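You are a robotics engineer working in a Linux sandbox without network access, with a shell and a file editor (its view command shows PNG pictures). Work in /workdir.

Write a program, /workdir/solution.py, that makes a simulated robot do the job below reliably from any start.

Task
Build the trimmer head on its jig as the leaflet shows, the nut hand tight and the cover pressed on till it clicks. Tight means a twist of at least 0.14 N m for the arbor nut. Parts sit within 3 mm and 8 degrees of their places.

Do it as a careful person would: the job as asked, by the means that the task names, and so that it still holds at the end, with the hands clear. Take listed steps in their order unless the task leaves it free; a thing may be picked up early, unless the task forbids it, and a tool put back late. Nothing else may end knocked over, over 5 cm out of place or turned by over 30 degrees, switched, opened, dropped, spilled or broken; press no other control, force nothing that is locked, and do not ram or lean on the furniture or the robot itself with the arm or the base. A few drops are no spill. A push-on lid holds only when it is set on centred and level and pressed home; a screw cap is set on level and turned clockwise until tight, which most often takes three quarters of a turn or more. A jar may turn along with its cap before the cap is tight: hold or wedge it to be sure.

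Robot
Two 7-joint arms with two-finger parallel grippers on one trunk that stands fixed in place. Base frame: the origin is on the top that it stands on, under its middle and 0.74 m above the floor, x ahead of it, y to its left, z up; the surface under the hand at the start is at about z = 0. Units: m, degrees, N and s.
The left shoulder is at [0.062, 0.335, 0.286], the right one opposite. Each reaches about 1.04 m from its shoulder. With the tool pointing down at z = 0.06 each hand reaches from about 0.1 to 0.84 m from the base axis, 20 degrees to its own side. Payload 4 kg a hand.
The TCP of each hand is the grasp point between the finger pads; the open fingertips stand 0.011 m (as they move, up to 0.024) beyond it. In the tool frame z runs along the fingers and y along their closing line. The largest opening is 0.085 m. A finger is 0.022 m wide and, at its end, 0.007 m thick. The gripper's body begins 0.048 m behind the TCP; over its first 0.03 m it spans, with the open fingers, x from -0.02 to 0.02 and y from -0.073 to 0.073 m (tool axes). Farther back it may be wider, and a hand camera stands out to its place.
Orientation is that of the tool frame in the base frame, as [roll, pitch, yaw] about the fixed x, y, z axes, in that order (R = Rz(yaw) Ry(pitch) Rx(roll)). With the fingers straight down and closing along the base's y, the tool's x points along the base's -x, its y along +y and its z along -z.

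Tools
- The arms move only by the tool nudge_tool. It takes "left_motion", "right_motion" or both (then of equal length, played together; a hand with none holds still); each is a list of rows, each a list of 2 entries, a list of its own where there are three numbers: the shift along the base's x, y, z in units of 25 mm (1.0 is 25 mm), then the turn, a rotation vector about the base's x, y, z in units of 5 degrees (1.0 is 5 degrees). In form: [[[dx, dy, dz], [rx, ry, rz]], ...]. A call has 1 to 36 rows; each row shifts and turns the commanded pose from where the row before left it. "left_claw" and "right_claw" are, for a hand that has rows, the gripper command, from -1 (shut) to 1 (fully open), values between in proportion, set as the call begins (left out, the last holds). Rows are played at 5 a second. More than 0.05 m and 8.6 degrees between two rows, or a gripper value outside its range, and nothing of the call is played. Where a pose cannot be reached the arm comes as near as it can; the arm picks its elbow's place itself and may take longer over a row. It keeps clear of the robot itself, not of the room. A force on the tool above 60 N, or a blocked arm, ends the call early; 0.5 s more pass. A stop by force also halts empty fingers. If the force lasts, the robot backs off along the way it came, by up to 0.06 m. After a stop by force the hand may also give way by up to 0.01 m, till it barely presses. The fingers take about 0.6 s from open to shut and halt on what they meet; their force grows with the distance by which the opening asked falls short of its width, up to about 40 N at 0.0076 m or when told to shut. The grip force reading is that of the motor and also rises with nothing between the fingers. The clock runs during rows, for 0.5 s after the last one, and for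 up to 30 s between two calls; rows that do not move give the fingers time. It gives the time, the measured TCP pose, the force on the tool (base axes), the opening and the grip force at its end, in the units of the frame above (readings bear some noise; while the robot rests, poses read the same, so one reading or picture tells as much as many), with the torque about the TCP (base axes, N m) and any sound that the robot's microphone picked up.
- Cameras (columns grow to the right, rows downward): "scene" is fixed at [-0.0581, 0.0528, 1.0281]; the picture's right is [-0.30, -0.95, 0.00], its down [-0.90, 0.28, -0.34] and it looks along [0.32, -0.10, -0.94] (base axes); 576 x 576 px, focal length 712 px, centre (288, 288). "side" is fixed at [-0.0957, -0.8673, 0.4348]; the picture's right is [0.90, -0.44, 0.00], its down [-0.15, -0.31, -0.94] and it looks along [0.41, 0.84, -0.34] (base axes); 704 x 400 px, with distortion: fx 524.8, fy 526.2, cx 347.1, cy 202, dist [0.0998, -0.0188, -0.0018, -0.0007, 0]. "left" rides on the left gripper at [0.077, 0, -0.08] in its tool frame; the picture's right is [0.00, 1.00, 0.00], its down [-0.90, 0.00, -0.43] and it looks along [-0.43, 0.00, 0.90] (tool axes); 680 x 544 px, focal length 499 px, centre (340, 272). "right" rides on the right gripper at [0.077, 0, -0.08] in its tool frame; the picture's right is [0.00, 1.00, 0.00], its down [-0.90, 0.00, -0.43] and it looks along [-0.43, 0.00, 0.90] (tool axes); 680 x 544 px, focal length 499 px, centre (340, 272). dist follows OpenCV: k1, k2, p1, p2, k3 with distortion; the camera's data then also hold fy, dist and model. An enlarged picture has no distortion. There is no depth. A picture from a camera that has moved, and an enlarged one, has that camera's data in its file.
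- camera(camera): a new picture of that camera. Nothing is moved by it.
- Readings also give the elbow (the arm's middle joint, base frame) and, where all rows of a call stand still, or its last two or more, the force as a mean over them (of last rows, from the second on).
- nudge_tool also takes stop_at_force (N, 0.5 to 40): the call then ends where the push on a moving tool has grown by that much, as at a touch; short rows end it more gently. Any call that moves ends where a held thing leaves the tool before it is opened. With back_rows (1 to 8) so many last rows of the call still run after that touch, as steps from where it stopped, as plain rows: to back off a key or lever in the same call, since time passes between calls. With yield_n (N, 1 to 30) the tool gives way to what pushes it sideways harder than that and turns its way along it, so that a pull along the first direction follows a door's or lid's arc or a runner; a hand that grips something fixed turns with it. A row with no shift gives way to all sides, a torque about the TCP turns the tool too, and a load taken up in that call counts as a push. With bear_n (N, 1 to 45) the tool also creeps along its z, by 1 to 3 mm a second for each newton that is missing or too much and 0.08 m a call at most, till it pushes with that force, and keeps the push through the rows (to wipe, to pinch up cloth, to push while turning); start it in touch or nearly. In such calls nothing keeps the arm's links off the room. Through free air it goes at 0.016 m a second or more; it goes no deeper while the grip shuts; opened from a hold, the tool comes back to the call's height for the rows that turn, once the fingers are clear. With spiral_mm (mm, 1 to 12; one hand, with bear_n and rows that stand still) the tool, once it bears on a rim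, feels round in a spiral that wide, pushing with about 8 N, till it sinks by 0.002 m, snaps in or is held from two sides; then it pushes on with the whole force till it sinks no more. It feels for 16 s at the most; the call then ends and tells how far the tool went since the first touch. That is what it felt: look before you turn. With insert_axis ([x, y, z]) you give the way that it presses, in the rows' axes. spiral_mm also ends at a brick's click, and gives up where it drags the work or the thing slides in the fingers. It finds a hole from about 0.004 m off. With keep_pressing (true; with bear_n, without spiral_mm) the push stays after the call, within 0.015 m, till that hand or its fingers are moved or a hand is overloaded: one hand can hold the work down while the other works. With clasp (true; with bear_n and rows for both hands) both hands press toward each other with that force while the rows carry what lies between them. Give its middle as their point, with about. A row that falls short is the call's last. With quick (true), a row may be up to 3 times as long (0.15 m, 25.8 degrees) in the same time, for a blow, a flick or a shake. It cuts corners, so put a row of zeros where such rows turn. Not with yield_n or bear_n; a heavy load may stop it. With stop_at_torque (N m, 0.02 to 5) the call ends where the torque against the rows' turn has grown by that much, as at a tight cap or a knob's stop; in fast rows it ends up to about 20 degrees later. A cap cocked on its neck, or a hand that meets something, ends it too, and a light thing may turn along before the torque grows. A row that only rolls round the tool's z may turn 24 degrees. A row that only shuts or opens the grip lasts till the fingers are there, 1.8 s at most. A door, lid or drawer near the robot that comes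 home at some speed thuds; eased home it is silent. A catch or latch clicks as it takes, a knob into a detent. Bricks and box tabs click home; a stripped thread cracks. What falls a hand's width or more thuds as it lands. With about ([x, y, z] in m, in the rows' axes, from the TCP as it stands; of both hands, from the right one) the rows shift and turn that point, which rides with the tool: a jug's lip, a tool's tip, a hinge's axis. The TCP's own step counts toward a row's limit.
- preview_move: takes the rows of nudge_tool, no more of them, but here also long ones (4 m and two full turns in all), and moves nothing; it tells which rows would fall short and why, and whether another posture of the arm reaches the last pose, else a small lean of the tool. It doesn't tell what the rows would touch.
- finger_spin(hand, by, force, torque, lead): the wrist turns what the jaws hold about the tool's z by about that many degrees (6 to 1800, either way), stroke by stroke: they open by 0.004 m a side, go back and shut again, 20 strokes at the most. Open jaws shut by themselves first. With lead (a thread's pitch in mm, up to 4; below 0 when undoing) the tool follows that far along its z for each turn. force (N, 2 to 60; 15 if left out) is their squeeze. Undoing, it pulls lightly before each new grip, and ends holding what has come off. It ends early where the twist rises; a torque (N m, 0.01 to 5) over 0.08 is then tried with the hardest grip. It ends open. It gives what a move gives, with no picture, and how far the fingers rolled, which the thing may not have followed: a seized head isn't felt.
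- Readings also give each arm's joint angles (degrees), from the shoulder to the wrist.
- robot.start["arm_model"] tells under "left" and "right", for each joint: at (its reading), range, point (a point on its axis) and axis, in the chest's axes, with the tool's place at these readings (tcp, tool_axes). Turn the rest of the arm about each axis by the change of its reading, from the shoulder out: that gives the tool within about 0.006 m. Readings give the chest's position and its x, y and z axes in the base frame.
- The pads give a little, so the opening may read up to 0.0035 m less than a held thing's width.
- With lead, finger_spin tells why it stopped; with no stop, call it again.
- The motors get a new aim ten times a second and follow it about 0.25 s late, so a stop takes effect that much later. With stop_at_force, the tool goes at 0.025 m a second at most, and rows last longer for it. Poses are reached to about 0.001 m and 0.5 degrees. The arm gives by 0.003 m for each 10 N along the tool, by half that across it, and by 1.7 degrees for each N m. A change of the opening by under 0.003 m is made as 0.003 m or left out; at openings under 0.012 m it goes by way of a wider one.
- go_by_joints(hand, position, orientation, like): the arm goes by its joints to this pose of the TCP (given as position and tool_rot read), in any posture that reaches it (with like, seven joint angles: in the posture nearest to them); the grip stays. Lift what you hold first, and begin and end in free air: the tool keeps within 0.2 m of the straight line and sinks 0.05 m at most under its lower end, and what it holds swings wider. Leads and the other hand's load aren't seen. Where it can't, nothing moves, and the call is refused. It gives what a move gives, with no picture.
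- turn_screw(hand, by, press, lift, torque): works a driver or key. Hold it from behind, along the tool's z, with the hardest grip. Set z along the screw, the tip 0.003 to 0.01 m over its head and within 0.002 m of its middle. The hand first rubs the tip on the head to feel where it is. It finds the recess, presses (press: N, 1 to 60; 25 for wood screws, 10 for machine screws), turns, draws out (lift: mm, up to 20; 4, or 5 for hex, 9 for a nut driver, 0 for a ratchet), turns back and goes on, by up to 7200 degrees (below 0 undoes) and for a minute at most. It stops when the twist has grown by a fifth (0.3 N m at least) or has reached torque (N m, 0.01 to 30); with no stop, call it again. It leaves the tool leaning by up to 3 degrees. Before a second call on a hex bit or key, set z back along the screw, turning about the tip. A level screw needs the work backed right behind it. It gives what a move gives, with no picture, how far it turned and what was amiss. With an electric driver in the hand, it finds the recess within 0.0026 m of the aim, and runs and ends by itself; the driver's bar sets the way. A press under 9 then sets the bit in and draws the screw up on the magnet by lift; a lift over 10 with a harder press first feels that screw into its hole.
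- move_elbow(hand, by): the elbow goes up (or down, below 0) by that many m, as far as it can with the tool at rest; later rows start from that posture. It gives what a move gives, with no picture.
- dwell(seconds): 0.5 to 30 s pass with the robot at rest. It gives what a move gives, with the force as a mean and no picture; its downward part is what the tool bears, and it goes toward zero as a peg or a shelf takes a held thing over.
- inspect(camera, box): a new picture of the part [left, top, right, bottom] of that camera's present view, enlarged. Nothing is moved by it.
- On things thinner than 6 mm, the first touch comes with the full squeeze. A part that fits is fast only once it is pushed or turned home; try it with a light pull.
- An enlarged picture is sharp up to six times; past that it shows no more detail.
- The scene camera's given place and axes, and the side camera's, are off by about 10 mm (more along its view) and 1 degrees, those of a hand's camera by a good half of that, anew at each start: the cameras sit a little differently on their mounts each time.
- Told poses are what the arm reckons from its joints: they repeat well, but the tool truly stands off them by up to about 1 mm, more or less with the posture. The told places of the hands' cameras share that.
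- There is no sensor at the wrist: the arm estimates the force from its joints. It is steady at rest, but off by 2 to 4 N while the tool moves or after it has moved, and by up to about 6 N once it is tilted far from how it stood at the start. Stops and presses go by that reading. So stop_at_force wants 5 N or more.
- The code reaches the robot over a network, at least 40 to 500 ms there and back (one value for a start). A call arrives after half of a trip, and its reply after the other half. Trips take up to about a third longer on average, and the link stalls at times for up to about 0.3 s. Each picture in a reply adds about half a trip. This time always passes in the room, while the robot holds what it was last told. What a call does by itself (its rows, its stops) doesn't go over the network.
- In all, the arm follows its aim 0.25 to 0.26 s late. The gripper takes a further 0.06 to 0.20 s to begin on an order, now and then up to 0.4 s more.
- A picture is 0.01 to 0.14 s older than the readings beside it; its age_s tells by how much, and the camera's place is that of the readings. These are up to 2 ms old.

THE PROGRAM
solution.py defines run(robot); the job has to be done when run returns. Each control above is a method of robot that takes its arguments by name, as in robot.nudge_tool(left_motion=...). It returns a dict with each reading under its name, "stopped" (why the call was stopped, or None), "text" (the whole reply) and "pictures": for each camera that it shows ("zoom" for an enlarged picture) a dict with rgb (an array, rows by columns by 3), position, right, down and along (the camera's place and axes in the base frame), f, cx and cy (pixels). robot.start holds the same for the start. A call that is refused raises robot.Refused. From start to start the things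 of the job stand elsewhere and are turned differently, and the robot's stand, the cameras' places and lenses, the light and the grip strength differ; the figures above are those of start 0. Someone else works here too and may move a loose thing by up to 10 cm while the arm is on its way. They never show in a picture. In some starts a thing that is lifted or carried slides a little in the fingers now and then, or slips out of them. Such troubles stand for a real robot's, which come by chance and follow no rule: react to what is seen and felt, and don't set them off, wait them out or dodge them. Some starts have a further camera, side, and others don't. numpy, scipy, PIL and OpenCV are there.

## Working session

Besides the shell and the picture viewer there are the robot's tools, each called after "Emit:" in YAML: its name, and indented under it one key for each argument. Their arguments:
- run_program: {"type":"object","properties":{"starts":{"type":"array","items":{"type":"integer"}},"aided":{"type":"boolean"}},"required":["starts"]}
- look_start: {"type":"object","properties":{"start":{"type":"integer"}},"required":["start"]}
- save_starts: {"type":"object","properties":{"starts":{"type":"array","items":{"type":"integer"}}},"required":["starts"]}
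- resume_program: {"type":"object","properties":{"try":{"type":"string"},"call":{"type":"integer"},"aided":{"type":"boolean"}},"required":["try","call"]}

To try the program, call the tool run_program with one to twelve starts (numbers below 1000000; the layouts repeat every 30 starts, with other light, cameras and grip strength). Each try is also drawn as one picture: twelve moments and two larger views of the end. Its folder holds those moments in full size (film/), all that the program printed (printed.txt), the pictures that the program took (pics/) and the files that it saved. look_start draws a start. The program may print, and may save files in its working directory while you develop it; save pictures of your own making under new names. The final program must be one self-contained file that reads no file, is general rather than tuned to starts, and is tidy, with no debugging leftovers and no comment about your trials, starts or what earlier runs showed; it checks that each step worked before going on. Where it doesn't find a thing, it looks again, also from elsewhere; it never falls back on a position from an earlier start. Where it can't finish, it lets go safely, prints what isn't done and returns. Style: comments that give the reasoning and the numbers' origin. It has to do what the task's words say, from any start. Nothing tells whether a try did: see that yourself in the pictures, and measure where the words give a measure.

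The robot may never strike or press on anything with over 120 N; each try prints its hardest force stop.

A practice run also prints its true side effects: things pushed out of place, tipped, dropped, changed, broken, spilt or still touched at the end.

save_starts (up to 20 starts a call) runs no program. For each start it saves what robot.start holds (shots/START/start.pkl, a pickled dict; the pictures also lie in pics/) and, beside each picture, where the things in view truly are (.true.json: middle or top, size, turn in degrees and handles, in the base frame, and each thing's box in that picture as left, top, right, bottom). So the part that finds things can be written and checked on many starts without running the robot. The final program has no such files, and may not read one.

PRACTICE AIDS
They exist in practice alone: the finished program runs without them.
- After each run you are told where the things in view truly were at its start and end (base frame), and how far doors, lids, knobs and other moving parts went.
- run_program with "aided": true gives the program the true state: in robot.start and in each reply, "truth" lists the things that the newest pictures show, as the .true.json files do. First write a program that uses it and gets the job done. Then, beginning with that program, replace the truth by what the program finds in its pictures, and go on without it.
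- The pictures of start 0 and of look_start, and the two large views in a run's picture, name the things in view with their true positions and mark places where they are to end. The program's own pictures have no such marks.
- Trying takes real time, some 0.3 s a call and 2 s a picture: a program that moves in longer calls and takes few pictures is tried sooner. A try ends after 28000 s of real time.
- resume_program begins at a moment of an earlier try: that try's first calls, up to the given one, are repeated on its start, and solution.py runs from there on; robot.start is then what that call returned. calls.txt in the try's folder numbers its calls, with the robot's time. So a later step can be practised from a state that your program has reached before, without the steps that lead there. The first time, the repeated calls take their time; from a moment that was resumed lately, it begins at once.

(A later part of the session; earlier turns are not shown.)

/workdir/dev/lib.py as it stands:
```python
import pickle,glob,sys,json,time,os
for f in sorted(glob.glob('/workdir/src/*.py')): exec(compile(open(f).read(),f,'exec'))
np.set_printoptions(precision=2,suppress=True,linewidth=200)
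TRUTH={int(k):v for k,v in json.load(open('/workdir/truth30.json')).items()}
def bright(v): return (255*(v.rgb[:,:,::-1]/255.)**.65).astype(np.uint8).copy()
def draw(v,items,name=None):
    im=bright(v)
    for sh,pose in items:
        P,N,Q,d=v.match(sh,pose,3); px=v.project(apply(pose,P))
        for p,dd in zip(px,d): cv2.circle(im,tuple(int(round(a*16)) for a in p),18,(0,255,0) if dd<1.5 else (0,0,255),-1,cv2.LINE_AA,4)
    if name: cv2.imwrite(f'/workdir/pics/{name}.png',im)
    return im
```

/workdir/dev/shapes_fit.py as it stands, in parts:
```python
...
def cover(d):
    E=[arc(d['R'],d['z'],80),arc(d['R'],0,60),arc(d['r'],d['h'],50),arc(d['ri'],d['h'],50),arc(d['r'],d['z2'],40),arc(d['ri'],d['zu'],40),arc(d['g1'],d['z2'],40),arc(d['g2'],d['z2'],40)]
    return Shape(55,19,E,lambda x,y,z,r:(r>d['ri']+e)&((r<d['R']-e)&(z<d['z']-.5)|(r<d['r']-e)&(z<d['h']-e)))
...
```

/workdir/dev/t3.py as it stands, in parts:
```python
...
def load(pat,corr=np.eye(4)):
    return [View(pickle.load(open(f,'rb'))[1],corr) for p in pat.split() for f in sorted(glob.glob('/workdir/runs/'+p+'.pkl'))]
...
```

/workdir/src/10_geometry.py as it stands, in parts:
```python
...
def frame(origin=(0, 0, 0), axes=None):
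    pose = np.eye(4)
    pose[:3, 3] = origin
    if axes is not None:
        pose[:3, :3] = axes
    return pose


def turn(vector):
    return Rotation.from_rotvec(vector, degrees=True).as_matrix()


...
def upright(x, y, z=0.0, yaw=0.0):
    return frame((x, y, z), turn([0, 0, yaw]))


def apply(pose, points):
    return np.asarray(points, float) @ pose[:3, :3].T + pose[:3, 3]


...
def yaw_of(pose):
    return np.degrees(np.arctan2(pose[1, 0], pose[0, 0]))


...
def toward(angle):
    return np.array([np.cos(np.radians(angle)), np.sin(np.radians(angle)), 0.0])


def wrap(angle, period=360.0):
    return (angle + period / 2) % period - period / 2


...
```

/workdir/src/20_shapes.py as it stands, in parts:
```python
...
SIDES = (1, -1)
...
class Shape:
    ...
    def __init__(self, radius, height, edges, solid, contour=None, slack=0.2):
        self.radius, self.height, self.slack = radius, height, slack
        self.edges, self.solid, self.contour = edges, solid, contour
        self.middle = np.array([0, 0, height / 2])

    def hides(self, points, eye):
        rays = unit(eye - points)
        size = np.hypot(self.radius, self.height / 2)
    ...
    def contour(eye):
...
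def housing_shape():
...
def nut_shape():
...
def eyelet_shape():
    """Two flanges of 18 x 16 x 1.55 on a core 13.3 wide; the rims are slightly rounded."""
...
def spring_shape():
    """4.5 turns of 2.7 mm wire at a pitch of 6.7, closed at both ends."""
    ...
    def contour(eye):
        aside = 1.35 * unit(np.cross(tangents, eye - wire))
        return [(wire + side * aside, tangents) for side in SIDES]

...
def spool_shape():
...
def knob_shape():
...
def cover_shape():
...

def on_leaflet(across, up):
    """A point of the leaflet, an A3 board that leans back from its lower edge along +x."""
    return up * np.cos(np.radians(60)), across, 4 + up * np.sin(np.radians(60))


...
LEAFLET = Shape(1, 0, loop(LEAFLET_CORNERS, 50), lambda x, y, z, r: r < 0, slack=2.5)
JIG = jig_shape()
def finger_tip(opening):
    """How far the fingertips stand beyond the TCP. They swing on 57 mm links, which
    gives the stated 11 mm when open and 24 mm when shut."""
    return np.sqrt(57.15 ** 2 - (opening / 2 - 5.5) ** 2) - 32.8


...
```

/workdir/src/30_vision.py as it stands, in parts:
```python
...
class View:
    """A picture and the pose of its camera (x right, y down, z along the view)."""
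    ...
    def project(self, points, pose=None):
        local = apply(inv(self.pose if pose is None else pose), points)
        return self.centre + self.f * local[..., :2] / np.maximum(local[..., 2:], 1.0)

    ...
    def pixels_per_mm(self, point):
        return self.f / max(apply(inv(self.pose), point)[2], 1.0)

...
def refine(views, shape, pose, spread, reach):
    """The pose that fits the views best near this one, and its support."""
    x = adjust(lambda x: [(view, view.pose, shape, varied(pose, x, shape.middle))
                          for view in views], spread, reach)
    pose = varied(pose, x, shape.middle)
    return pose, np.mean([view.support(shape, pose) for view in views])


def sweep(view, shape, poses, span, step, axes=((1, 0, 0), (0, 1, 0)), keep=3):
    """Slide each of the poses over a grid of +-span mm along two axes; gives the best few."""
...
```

```bash
cd /workdir && cp src/50_arm.py dev/arm_old.py && cat > src/00_head.py <<'E'
"""Build the trimmer head on its jig: housing, nut, two eyelets, spring, spool, knob, cover.

The scene camera finds the jig and the parts by colour and outline. Each hand camera is
then calibrated on the jig and measures each part three times: where it lies, how it sits
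in the fingers, and how it sits in the head. Parts are lowered by touch, searched in where
they catch, and pressed home. A part that can't be gripped the way it is fitted (too far,
hemmed in, fallen over) is first stood upright on a free spot.
"""

import itertools
from dataclasses import dataclass
from typing import Callable

import cv2
import numpy as np
from numpy.linalg import inv, norm
from scipy.optimize import least_squares
from scipy.spatial.transform import Rotation


E
cat > src/35_parts.py <<'E'
# ---------------------------------------------------------------------------
# Bulk: the room that things take up, as functions that give a point's distance.
# ---------------------------------------------------------------------------

def beyond(value, low, high):
    return np.maximum(np.maximum(low - value, value - high), 0)


def drum(outer, low, high, inner=0.0):
    return lambda x, y, z: np.sqrt(beyond(np.sqrt(x * x + y * y), inner, outer) ** 2
                                   + beyond(z, low, high) ** 2)


def block(x0, x1, half_width, low, high):
    return lambda x, y, z: np.sqrt(beyond(x, x0, x1) ** 2 + beyond(y, -half_width, half_width) ** 2
                                   + beyond(z, low, high) ** 2)


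def leaflet_bulk(x, y, z):
    """The board and its stand, 10 mm larger all round as the scene camera places it."""
    cos, sin, _ = toward(LEAFLET_SLOPE)
    return block(-10, 200, 220, -10, 315)(x * sin - z * cos, y, x * cos + z * sin)


def clearance(things, centres, radii):
    """The least gap between balls (centres: ..., n, 3) and things, given as (bulk, pose)."""
    least = np.full(centres.shape[:-2], np.inf)
    for bulk, pose in things:
        local = np.moveaxis(apply(inv(pose), centres), -1, 0).astype(np.float32, order="C")
        for distance in bulk:
            least = np.minimum(least, np.min(distance(*local) - radii, axis=-1))
    return least


def hand_balls(opening, width):
    """Balls that fill the hand (tool frame) while it closes from opening to width.
    The pads' corners are balls of no size; the sizes behind them are read off pictures."""
    y, tip = opening / 2, finger_tip(width)
    finger = [(x, y + out, tip - up, 0)
              for x in (4, 11) for out in (0, 7.5) for up in (0, 9, 18, 30)]
    finger += [(7, y + 12, tip - 8, 0), (7, y + 14, tip - 20, 0), (4, y + 10, tip - 35, 9),
               (12, y + 9, tip - 45, 8), (6, y + 24, tip - 51, 9),
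               (4, y / 2 + 42, -52, 13), (10, y / 2 + 11, -52, 11), (4, 58, -72, 15)]
    balls = [(a * x, b * y, z, r) for x, y, z, r in finger for a in SIDES for b in SIDES]
    balls += [(0, 18, -92, 32), (0, -18, -92, 32), (0, 0, -120, 44),        # palm
              (82, 0, -90, 30), (45, 0, -165, 45)]                          # camera, its mount
    balls += [(0, 0, z, 55) for z in (-165, -215, -265, -310)]              # wrist
    balls = np.array(balls, float)
    return balls[:, :3], balls[:, 3]


JIG_BULK = [block(-65, 65, 65, 0, 10), drum(19, 0, 45), drum(10, 0, 67)]
BOLT_BULK = [drum(6, 0, 15)]
LEAFLET_BULK = [leaflet_bulk, block(230, 2000, 2000, 0, 2000)]      # a wall may stand behind it
TRUNK_BULK = [block(-130, 70, 45, 0, 110), block(-200, 30, 30, 0, 1000)]
ARM_BASE_BULK = [drum(50, 0, 330)]


# ---------------------------------------------------------------------------
# The parts.
# ---------------------------------------------------------------------------

@dataclass
class Grip:
    """A pair of faces to take a part by. They span the heights low to high and +-breadth."""
    width: float
    headings: range         # of the tool's x, in the part's frame
    low: float
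    high: float
    breadth: float = 0.0
    offset: float = 0.0     # of their middle from the part's axis, along the closing line
    least: float = 5.0      # so much of their height the pads must cover
    fits: bool = True       # the fingers aren't in the way when the part goes in


@dataclass(eq=False)
class Kind:
    name: str
    shape: Shape
    bulk: list
    colour: Callable        # of lightness, redness and yellowness, as given by tints()
    grips: list
    seats: list             # (y, z) of its foot in the jig's frame
    entry: float            # so far above the seat it first meets the head
    base: str               # what centres it
    period: float = 0.0     # it looks the same after this turn; 0: after any
    keyed: bool = False     # it goes in only turned as the jig, or half a turn from that
    snug: float = 0.0       # the last stretch of its way in takes force
    press: float = 12.0     # N that it is pushed home with at the least
    lying: tuple = ()       # the turns that lay it down; such parts have two like ends


@dataclass(eq=False)
class Part:
    kind: Kind
    pose: np.ndarray


def steel(light, red, yellow):
    """Grey, and busy with highlights and shadows, which the table's stains aren't."""
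    contrast = cv2.morphologyEx(light, cv2.MORPH_GRADIENT, np.ones((5, 5)))
    grey = (red > -0.26) & (red < 0.1) & (yellow > -0.4) & (yellow < 0.08)
    return grey * np.clip(2 * contrast - 0.2, 0, 1)


def brass(_, red, yellow):
    return (red > -0.1) * (red < 0.5) * np.clip(4 * (yellow - np.maximum(red, 0.1)), 0, 1)


def black(light, red, yellow):
    return (light < -0.7) & (yellow < -0.1) & (abs(red + 0.12) < 0.13)


def white(light, _, yellow):
    return (light > 0) & (yellow > -0.24) & (yellow < -0.06)


def orange(_, red, yellow):
    return (red > 0.5) & (yellow > 0.1)


def purple(_, red, yellow):
    return (red > 0.05) & (yellow < -0.33)


def blue(_, red, yellow):
    return (red < -0.25) & (yellow < -0.3)


ALL_ROUND = range(0, 360, 15)
OFF_THE_SLOTS = [side + angle for side in (90, 270) for angle in range(-45, 46, 15)]

# The seats stack up from the post's top at 45: the housing's floor is 4 thick, its hub 8,
# its slots begin at 20 and its rim is at 36; the spool rides on the spring 4.7 above the floor.
HOUSING = Kind("housing", housing_shape(), [drum(52, 0, 36, 46.5), drum(52, 0, 4), drum(14, 0, 8)],
               black, [Grip(5, OFF_THE_SLOTS, 18, 36, breadth=6, offset=49.4)],
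               [(0, 45)], entry=22, base="jig", period=180, keyed=True)
NUT = Kind("nut", nut_shape(), [drum(11, 0, 16)], steel,
           [Grip(19, range(0, 360, 60), 4, 16, breadth=5, least=4),
            Grip(21.9, range(30, 360, 60), 0, 16, fits=False)],
           [(0, 53)], entry=14, base="jig", period=60, lying=((90, 0, 0),))
EYELET = Kind("eyelet", eyelet_shape(), [block(-9, 9, 3.55, 0, 16)], brass,
              [Grip(7.1, range(0, 360, 180), 5, 16, breadth=8, least=3.5),
               Grip(18, range(90, 360, 180), 0, 16, breadth=3.3, least=2, fits=False)],
              [(47.8, 65), (-47.8, 65)], entry=16, base="housing", period=180, keyed=True,
              lying=((90, 0, 0), (0, 90, 0)))
SPRING = Kind("spring", spring_shape(), [drum(17.2, 0, 24)], steel, [Grip(34.4, ALL_ROUND, 7, 24)],
              [(0, 49)], entry=20, base="housing", period=360,
              lying=tuple(90 * toward(angle) for angle in range(0, 360, 60)))
SPOOL = Kind("spool", spool_shape(), [drum(41.2, 0, 23), drum(12, 0, 35)], white,
             [Grip(24, ALL_ROUND, 24.5, 34)], [(0, 53.7)], entry=28, base="housing")
KNOB = Kind("knob", knob_shape(), [drum(27, 0, 3), drum(22, 0, 28)], orange,
            [Grip(44, ALL_ROUND, 5, 20)], [(0, 76.7)], entry=13, base="spool", snug=8, press=25)
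COVER = Kind("cover", cover_shape(), [drum(55.6, 0, 8), drum(26, 0, 19.2)], purple,
             [Grip(51.8, ALL_ROUND, 9.5, 19)], [(0, 76)], entry=25, base="housing", snug=3)
STEPS = [HOUSING, NUT, EYELET, EYELET, SPRING, SPOOL, KNOB, COVER]      # the leaflet's order


E
cat > src/40_find.py <<'E'
# ---------------------------------------------------------------------------
# Finding: colour tells where to try a shape.
# ---------------------------------------------------------------------------

SEEN = 0.55     # least support of a thing that is there; on clutter a shape gets up to 0.45


def tints(view):
    """Log lightness, redness and yellowness, counted from those of the tan table top in the
    same picture, which cancels exposure and colour cast."""
    smooth = cv2.GaussianBlur(view.rgb, (0, 0), 0.8).astype(np.float32)
    r, g, b = np.log(smooth + 8).transpose(2, 0, 1)
    planes = np.array([(r + g + b) / 3, r - g, g - b])
    table = (planes[0] > 3.9) & (abs(planes[1] - 0.14) < 0.12) & (abs(planes[2] - 0.31) < 0.11)
    usual = np.median(planes[:, table], axis=1) if table.mean() > 0.05 else (4.6, 0.14, 0.3)
    return planes - np.array(usual, np.float32)[:, None, None]


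def sample(view, image, points):
    return cv2.remap(image.astype(np.float32), view.project(points).astype(np.float32), None,
                     cv2.INTER_LINEAR)


def blots(view, mask, radius, level):
    """Points on a level where the mask shows a round blot of this radius, the best first."""
    x, y = np.meshgrid(np.arange(-200, 1100, 2.0), np.arange(-800, 800, 2.0))   # the arms' reach
    grid = np.dstack([x, y, np.full_like(x, level)])
    size = int(0.75 * radius + 6)
    distance = 2 * np.hypot(*np.mgrid[-size:size + 1, -size:size + 1])
    disc, ring = distance <= radius, (distance > radius + 6) & (distance <= 2 * size)
    score = cv2.filter2D(sample(view, mask, grid), -1, disc / disc.sum() - ring / ring.sum())
    peaks = np.flatnonzero((score >= cv2.dilate(score, np.ones((size, size)))) & (score > 0.15))
    return grid.reshape(-1, 3)[peaks[np.argsort(-score.flat[peaks])[:150]]]


def resting(shape, axes, place, level=0.0):
    """The pose with these axes in which the shape rests on a level, its middle over place."""
    x, y = np.asarray(place[:2]) - (axes @ shape.middle)[:2]
    return frame((x, y, level - np.min(shape.hull @ axes[2])), axes)


def stances(kind, place, level=0.0, fallen=False):
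    """Poses of a part that stands, or has fallen over, at a place."""
    if fallen:
        return [resting(kind.shape, turn([0, 0, yaw]) @ turn(vector), place, level)
                for vector in kind.lying for yaw in range(0, 180, 10)]
    yaws = np.linspace(0, kind.period, 18, endpoint=False) if kind.period else [0]
    return [upright(*place[:2], level, yaw) for yaw in yaws]


def best_fit(view, shape, poses, span, spread, keep=3):
    """The best pose within span mm of any of these, and its support."""
    step = max(span / 12, 0.4)
    fits = [refine([view], shape, pose, spread, 2 * step)
            for pose in sweep(view, shape, poses, span, step, keep=keep)]
    return max(fits, key=lambda fit: fit[1], default=(poses[0], 0.0))


def on_table(kind):
    """How far a part at rest may be from a guess: it can only slide and turn."""
    return [3, 3, 0, 0, 0, 10 if kind.period else 0]


def find_jig(view):
    for point in blots(view, blue(*tints(view)), 68, 10)[:3]:
        poses = [upright(*point[:2], 0, yaw) for yaw in range(0, 360, 6)]
        pose, support = best_fit(view, JIG, poses, 24, [5, 5, 0, 0, 0, 4], keep=8)
        if support > 0.45:      # at this distance the arbor's fine edges are lost
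            return pose
    return None


def find_leaflet(view, jig):
    """The leaflet faces the jig's front from somewhere behind it. Its printed frames look
    like its edges, so the fit must also be filled with paper."""
    poses = [jig @ upright(240, 0, 0, yaw) for yaw in range(-24, 25, 3)]
    paper = white(*tints(view))
    board = [[on_leaflet(across, up) for across in range(-205, 206, 10)]
             for up in range(5, 300, 10)]
    fits = [refine([view], LEAFLET, pose, [9, 9, 0, 0, 0, 3], 6)
            for pose in sweep(view, LEAFLET, poses, 200, 4, keep=12)]
    return max(fits, key=lambda fit: fit[1] + 2 * sample(view, paper, apply(fit[0], board)).mean(),
               default=(None, 0))[0]


E
python3 - <<'E'
s=open('/workdir/src/20_shapes.py').read()
s=s.replace('''        self.middle = np.array([0, 0, height / 2])
''','''        self.middle = np.array([0, 0, height / 2])
        outline = edges or contour(np.array([1000.0, 0, 0]))
        self.hull = np.vstack([points for points, _ in outline])
''')
s=s.replace('''def on_leaflet(across, up):''','''LEAFLET_SLOPE = 60.0


def on_leaflet(across, up):''').replace('''    return up * np.cos(np.radians(60)), across, 4 + up * np.sin(np.radians(60))''','''    cos, sin, _ = toward(LEAFLET_SLOPE)
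    return up * cos, across, 4 + up * sin''')
open('/workdir/src/20_shapes.py','w').write(s)
E
cat > dev/t5.py <<'E'
exec(open('/workdir/dev/lib.py').read())
for s in (1,3,8,19,21,26):
    d=pickle.load(open(f'runs/009_start{s}/data.pkl','rb'))
    for t,z in d['zooms']:
        v=View(z); c=1000*np.array(t['centre']); o=[]; t0=time.time()
        k0=[k for k in STEPS if t['name'].endswith(k.name)][0]
        B=blots(v,k0.colour(*tints(v)),k0.shape.radius,8); c=B[0]
        for k in (NUT,EYELET,SPRING):
            for f in (False,True):
                p,sup=best_fit(v,k.shape,stances(k,c,0,f),8,on_table(k)); o.append(f'{k.name[:3]}{"F"*f} {sup:.2f}')
        print(s,t['name'][-6:],round(v.pixels_per_mm(c),1),*o,round(time.time()-t0,1))
for s in range(30):
    d=pickle.load(open(f'shots/{s}/start.pkl','rb')); v=View(d['pictures']['scene']); J=find_jig(v); t0=time.time(); Lf=find_leaflet(v,J); t0=time.time()-t0
    tl=[x for x in TRUTH[s] if x['name']=='leaflet'][0]; t=tints(v); o=[]
    for k in (HOUSING,SPOOL,KNOB,COVER):
        c=[1000*np.array(x['centre']) for x in TRUTH[s] if x['name'].endswith(k.name)][0]
        B=blots(v,k.colour(*t),k.shape.radius,k.shape.height/2); b=B[norm(B-c,axis=1).argmin()]
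        p,sup=best_fit(v,k.shape,stances(k,b),.5*k.shape.radius,on_table(k)); o.append(round(float(sup),2))
        if k is HOUSING: off=p[:3,3]-c
    print(s,apply(inv(Lf),1000*np.array(tl['centre'])+off)[:2].round(),round(wrap(yaw_of(Lf)-tl['yaw']-90)),o,end='; ')
print(t0)
E
python3 dev/t5.py | sed 's/  */ /g'
```

```text
1 eyelet 3.6 nut 0.33 nutF 0.46 eye 0.75 eyeF 0.54 spr 0.26 sprF 0.27 0.7
1 eyelet 3.7 nut 0.30 nutF 0.37 eye 0.74 eyeF 0.51 spr 0.16 sprF 0.18 0.7
1 spring 3.8 nut 0.41 nutF 0.46 eye 0.36 eyeF 0.45 spr 0.76 sprF 0.43 0.7
1 or nut 3.8 nut 0.66 nutF 0.44 eye 0.36 eyeF 0.43 spr 0.22 sprF 0.23 0.7
3 eyelet 2.8 nut 0.41 nutF 0.37 eye 0.81 eyeF 0.59 spr 0.18 sprF 0.19 0.7
3 eyelet 2.8 nut 0.44 nutF 0.48 eye 0.68 eyeF 0.63 spr 0.23 sprF 0.28 0.7
3 spring 2.8 nut 0.44 nutF 0.54 eye 0.46 eyeF 0.51 spr 0.66 sprF 0.41 0.7
3 or nut 2.9 nut 0.75 nutF 0.44 eye 0.40 eyeF 0.39 spr 0.26 sprF 0.21 0.7
8 eyelet 3.5 nut 0.32 nutF 0.39 eye 0.67 eyeF 0.43 spr 0.18 sprF 0.36 0.7
8 eyelet 3.3 nut 0.29 nutF 0.50 eye 0.74 eyeF 0.43 spr 0.15 sprF 0.18 0.7
8 spring 3.7 nut 0.34 nutF 0.46 eye 0.43 eyeF 0.41 spr 0.61 sprF 0.28 0.6
8 or nut 3.6 nut 0.90 nutF 0.40 eye 0.29 eyeF 0.38 spr 0.20 sprF 0.15 0.7
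19 eyelet 3.1 nut 0.29 nutF 0.51 eye 0.89 eyeF 0.57 spr 0.14 sprF 0.17 0.7
19 eyelet 3.1 nut 0.33 nutF 0.39 eye 0.82 eyeF 0.64 spr 0.15 sprF 0.18 0.7
19 spring 3.3 nut 0.36 nutF 0.46 eye 0.38 eyeF 0.47 spr 0.57 sprF 0.32 0.7
19 or nut 3.3 nut 0.95 nutF 0.33 eye 0.40 eyeF 0.39 spr 0.23 sprF 0.16 0.6
21 eyelet 4.3 nut 0.31 nutF 0.46 eye 0.85 eyeF 0.49 spr 0.15 sprF 0.16 0.7
21 eyelet 3.9 nut 0.24 nutF 0.29 eye 0.77 eyeF 0.61 spr 0.11 sprF 0.22 0.8
21 spring 3.3 nut 0.40 nutF 0.38 eye 0.44 eyeF 0.42 spr 0.40 sprF 0.28 0.7
21 or nut 3.9 nut 0.25 nutF 0.32 eye 0.26 eyeF 0.23 spr 0.21 sprF 0.24 0.7
26 eyelet 3.4 nut 0.35 nutF 0.48 eye 0.74 eyeF 0.44 spr 0.16 sprF 0.21 0.7
26 eyelet 3.5 nut 0.29 nutF 0.35 eye 0.88 eyeF 0.61 spr 0.14 sprF 0.17 0.7
26 spring 3.6 nut 0.41 nutF 0.43 eye 0.44 eyeF 0.43 spr 0.65 sprF 0.30 0.7
26 or nut 3.5 nut 0.20 nutF 0.30 eye 0.38 eyeF 0.38 spr 0.26 sprF 0.28 0.8
0 [89. 0.] 0 [0.43, 0.9, 0.8, 0.75]; 1 [97. 1.] 0 [0.44, 0.23, 0.68, 0.76]; 2 [101. -5.] 0 [0.43, 0.87, 0.88, 0.71]; 3 [102. -4.] 1 [0.5, 0.81, 0.74, 0.61]; 4 [83. 6.] 0 [0.4, 0.88, 0.76, 0.59]; 5 [96. -1.] 4 [0.48, 0.86, 0.72, 0.59]; 6 [96. 11.] -1 [0.46, 0.89, 0.98, 0.71]; 7 [88. 6.] 2 [0.45, 0.91, 0.81, 0.65]; 8 [98. 2.] 0 [0.45, 0.86, 0.83, 0.69]; 9 [92. 6.] 1 [0.38, 0.83, 0.85, 0.44]; 10 [95. -4.] 1 [0.45, 0.79, 0.83, 0.54]; 11 [99. 4.] 0 [0.44, 0.81, 0.79, 0.8]; 12 [99. 6.] -1 [0.43, 0.93, 0.84, 0.82]; 13 [92. 1.] 1 [0.47, 0.83, 0.78, 0.74]; 14 [95. -1.] 0 [0.46, 0.86, 0.77, 0.78]; 15 [104. -8.] 0 [0.38, 0.73, 0.83, 0.74]; 16 [97. -1.] 0 [0.39, 0.87, 0.82, 0.72]; 17 [96. 6.] -1 [0.38, 0.91, 0.84, 0.75]; 18 [84. 8.] 0 [0.43, 0.88, 0.74, 0.75]; 19 [97. -2.] 1 [0.48, 0.87, 0.81, 0.71]; 20 [105. -3.] 2 [0.5, 0.86, 0.75, 0.6]; 21 [100. 9.] -1 [0.62, 0.81, 0.8, 0.86]; 22 [97. 1.] 0 [0.52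, 0.93, 0.82, 0.78]; 23 [90. 3.] -1 [0.54, 0.9, 0.87, 0.75]; 24 [102. -6.] 0 [0.49, 0.79, 0.59, 0.76]; 25 [79. 2.] 0 [0.52, 0.84, 0.72, 0.68]; 26 [89. 1.] -1 [0.48, 0.87, 0.83, 0.7]; 27 [88. 1.] 0 [0.5, 0.91, 0.8, 0.77]; 28 [100. -2.] 0 [0.47, 0.85, 0.87, 0.7]; 29 [104. -3.] 0 [0.48, 0.75, 0.79, 0.75]; 0.689192533493042
```

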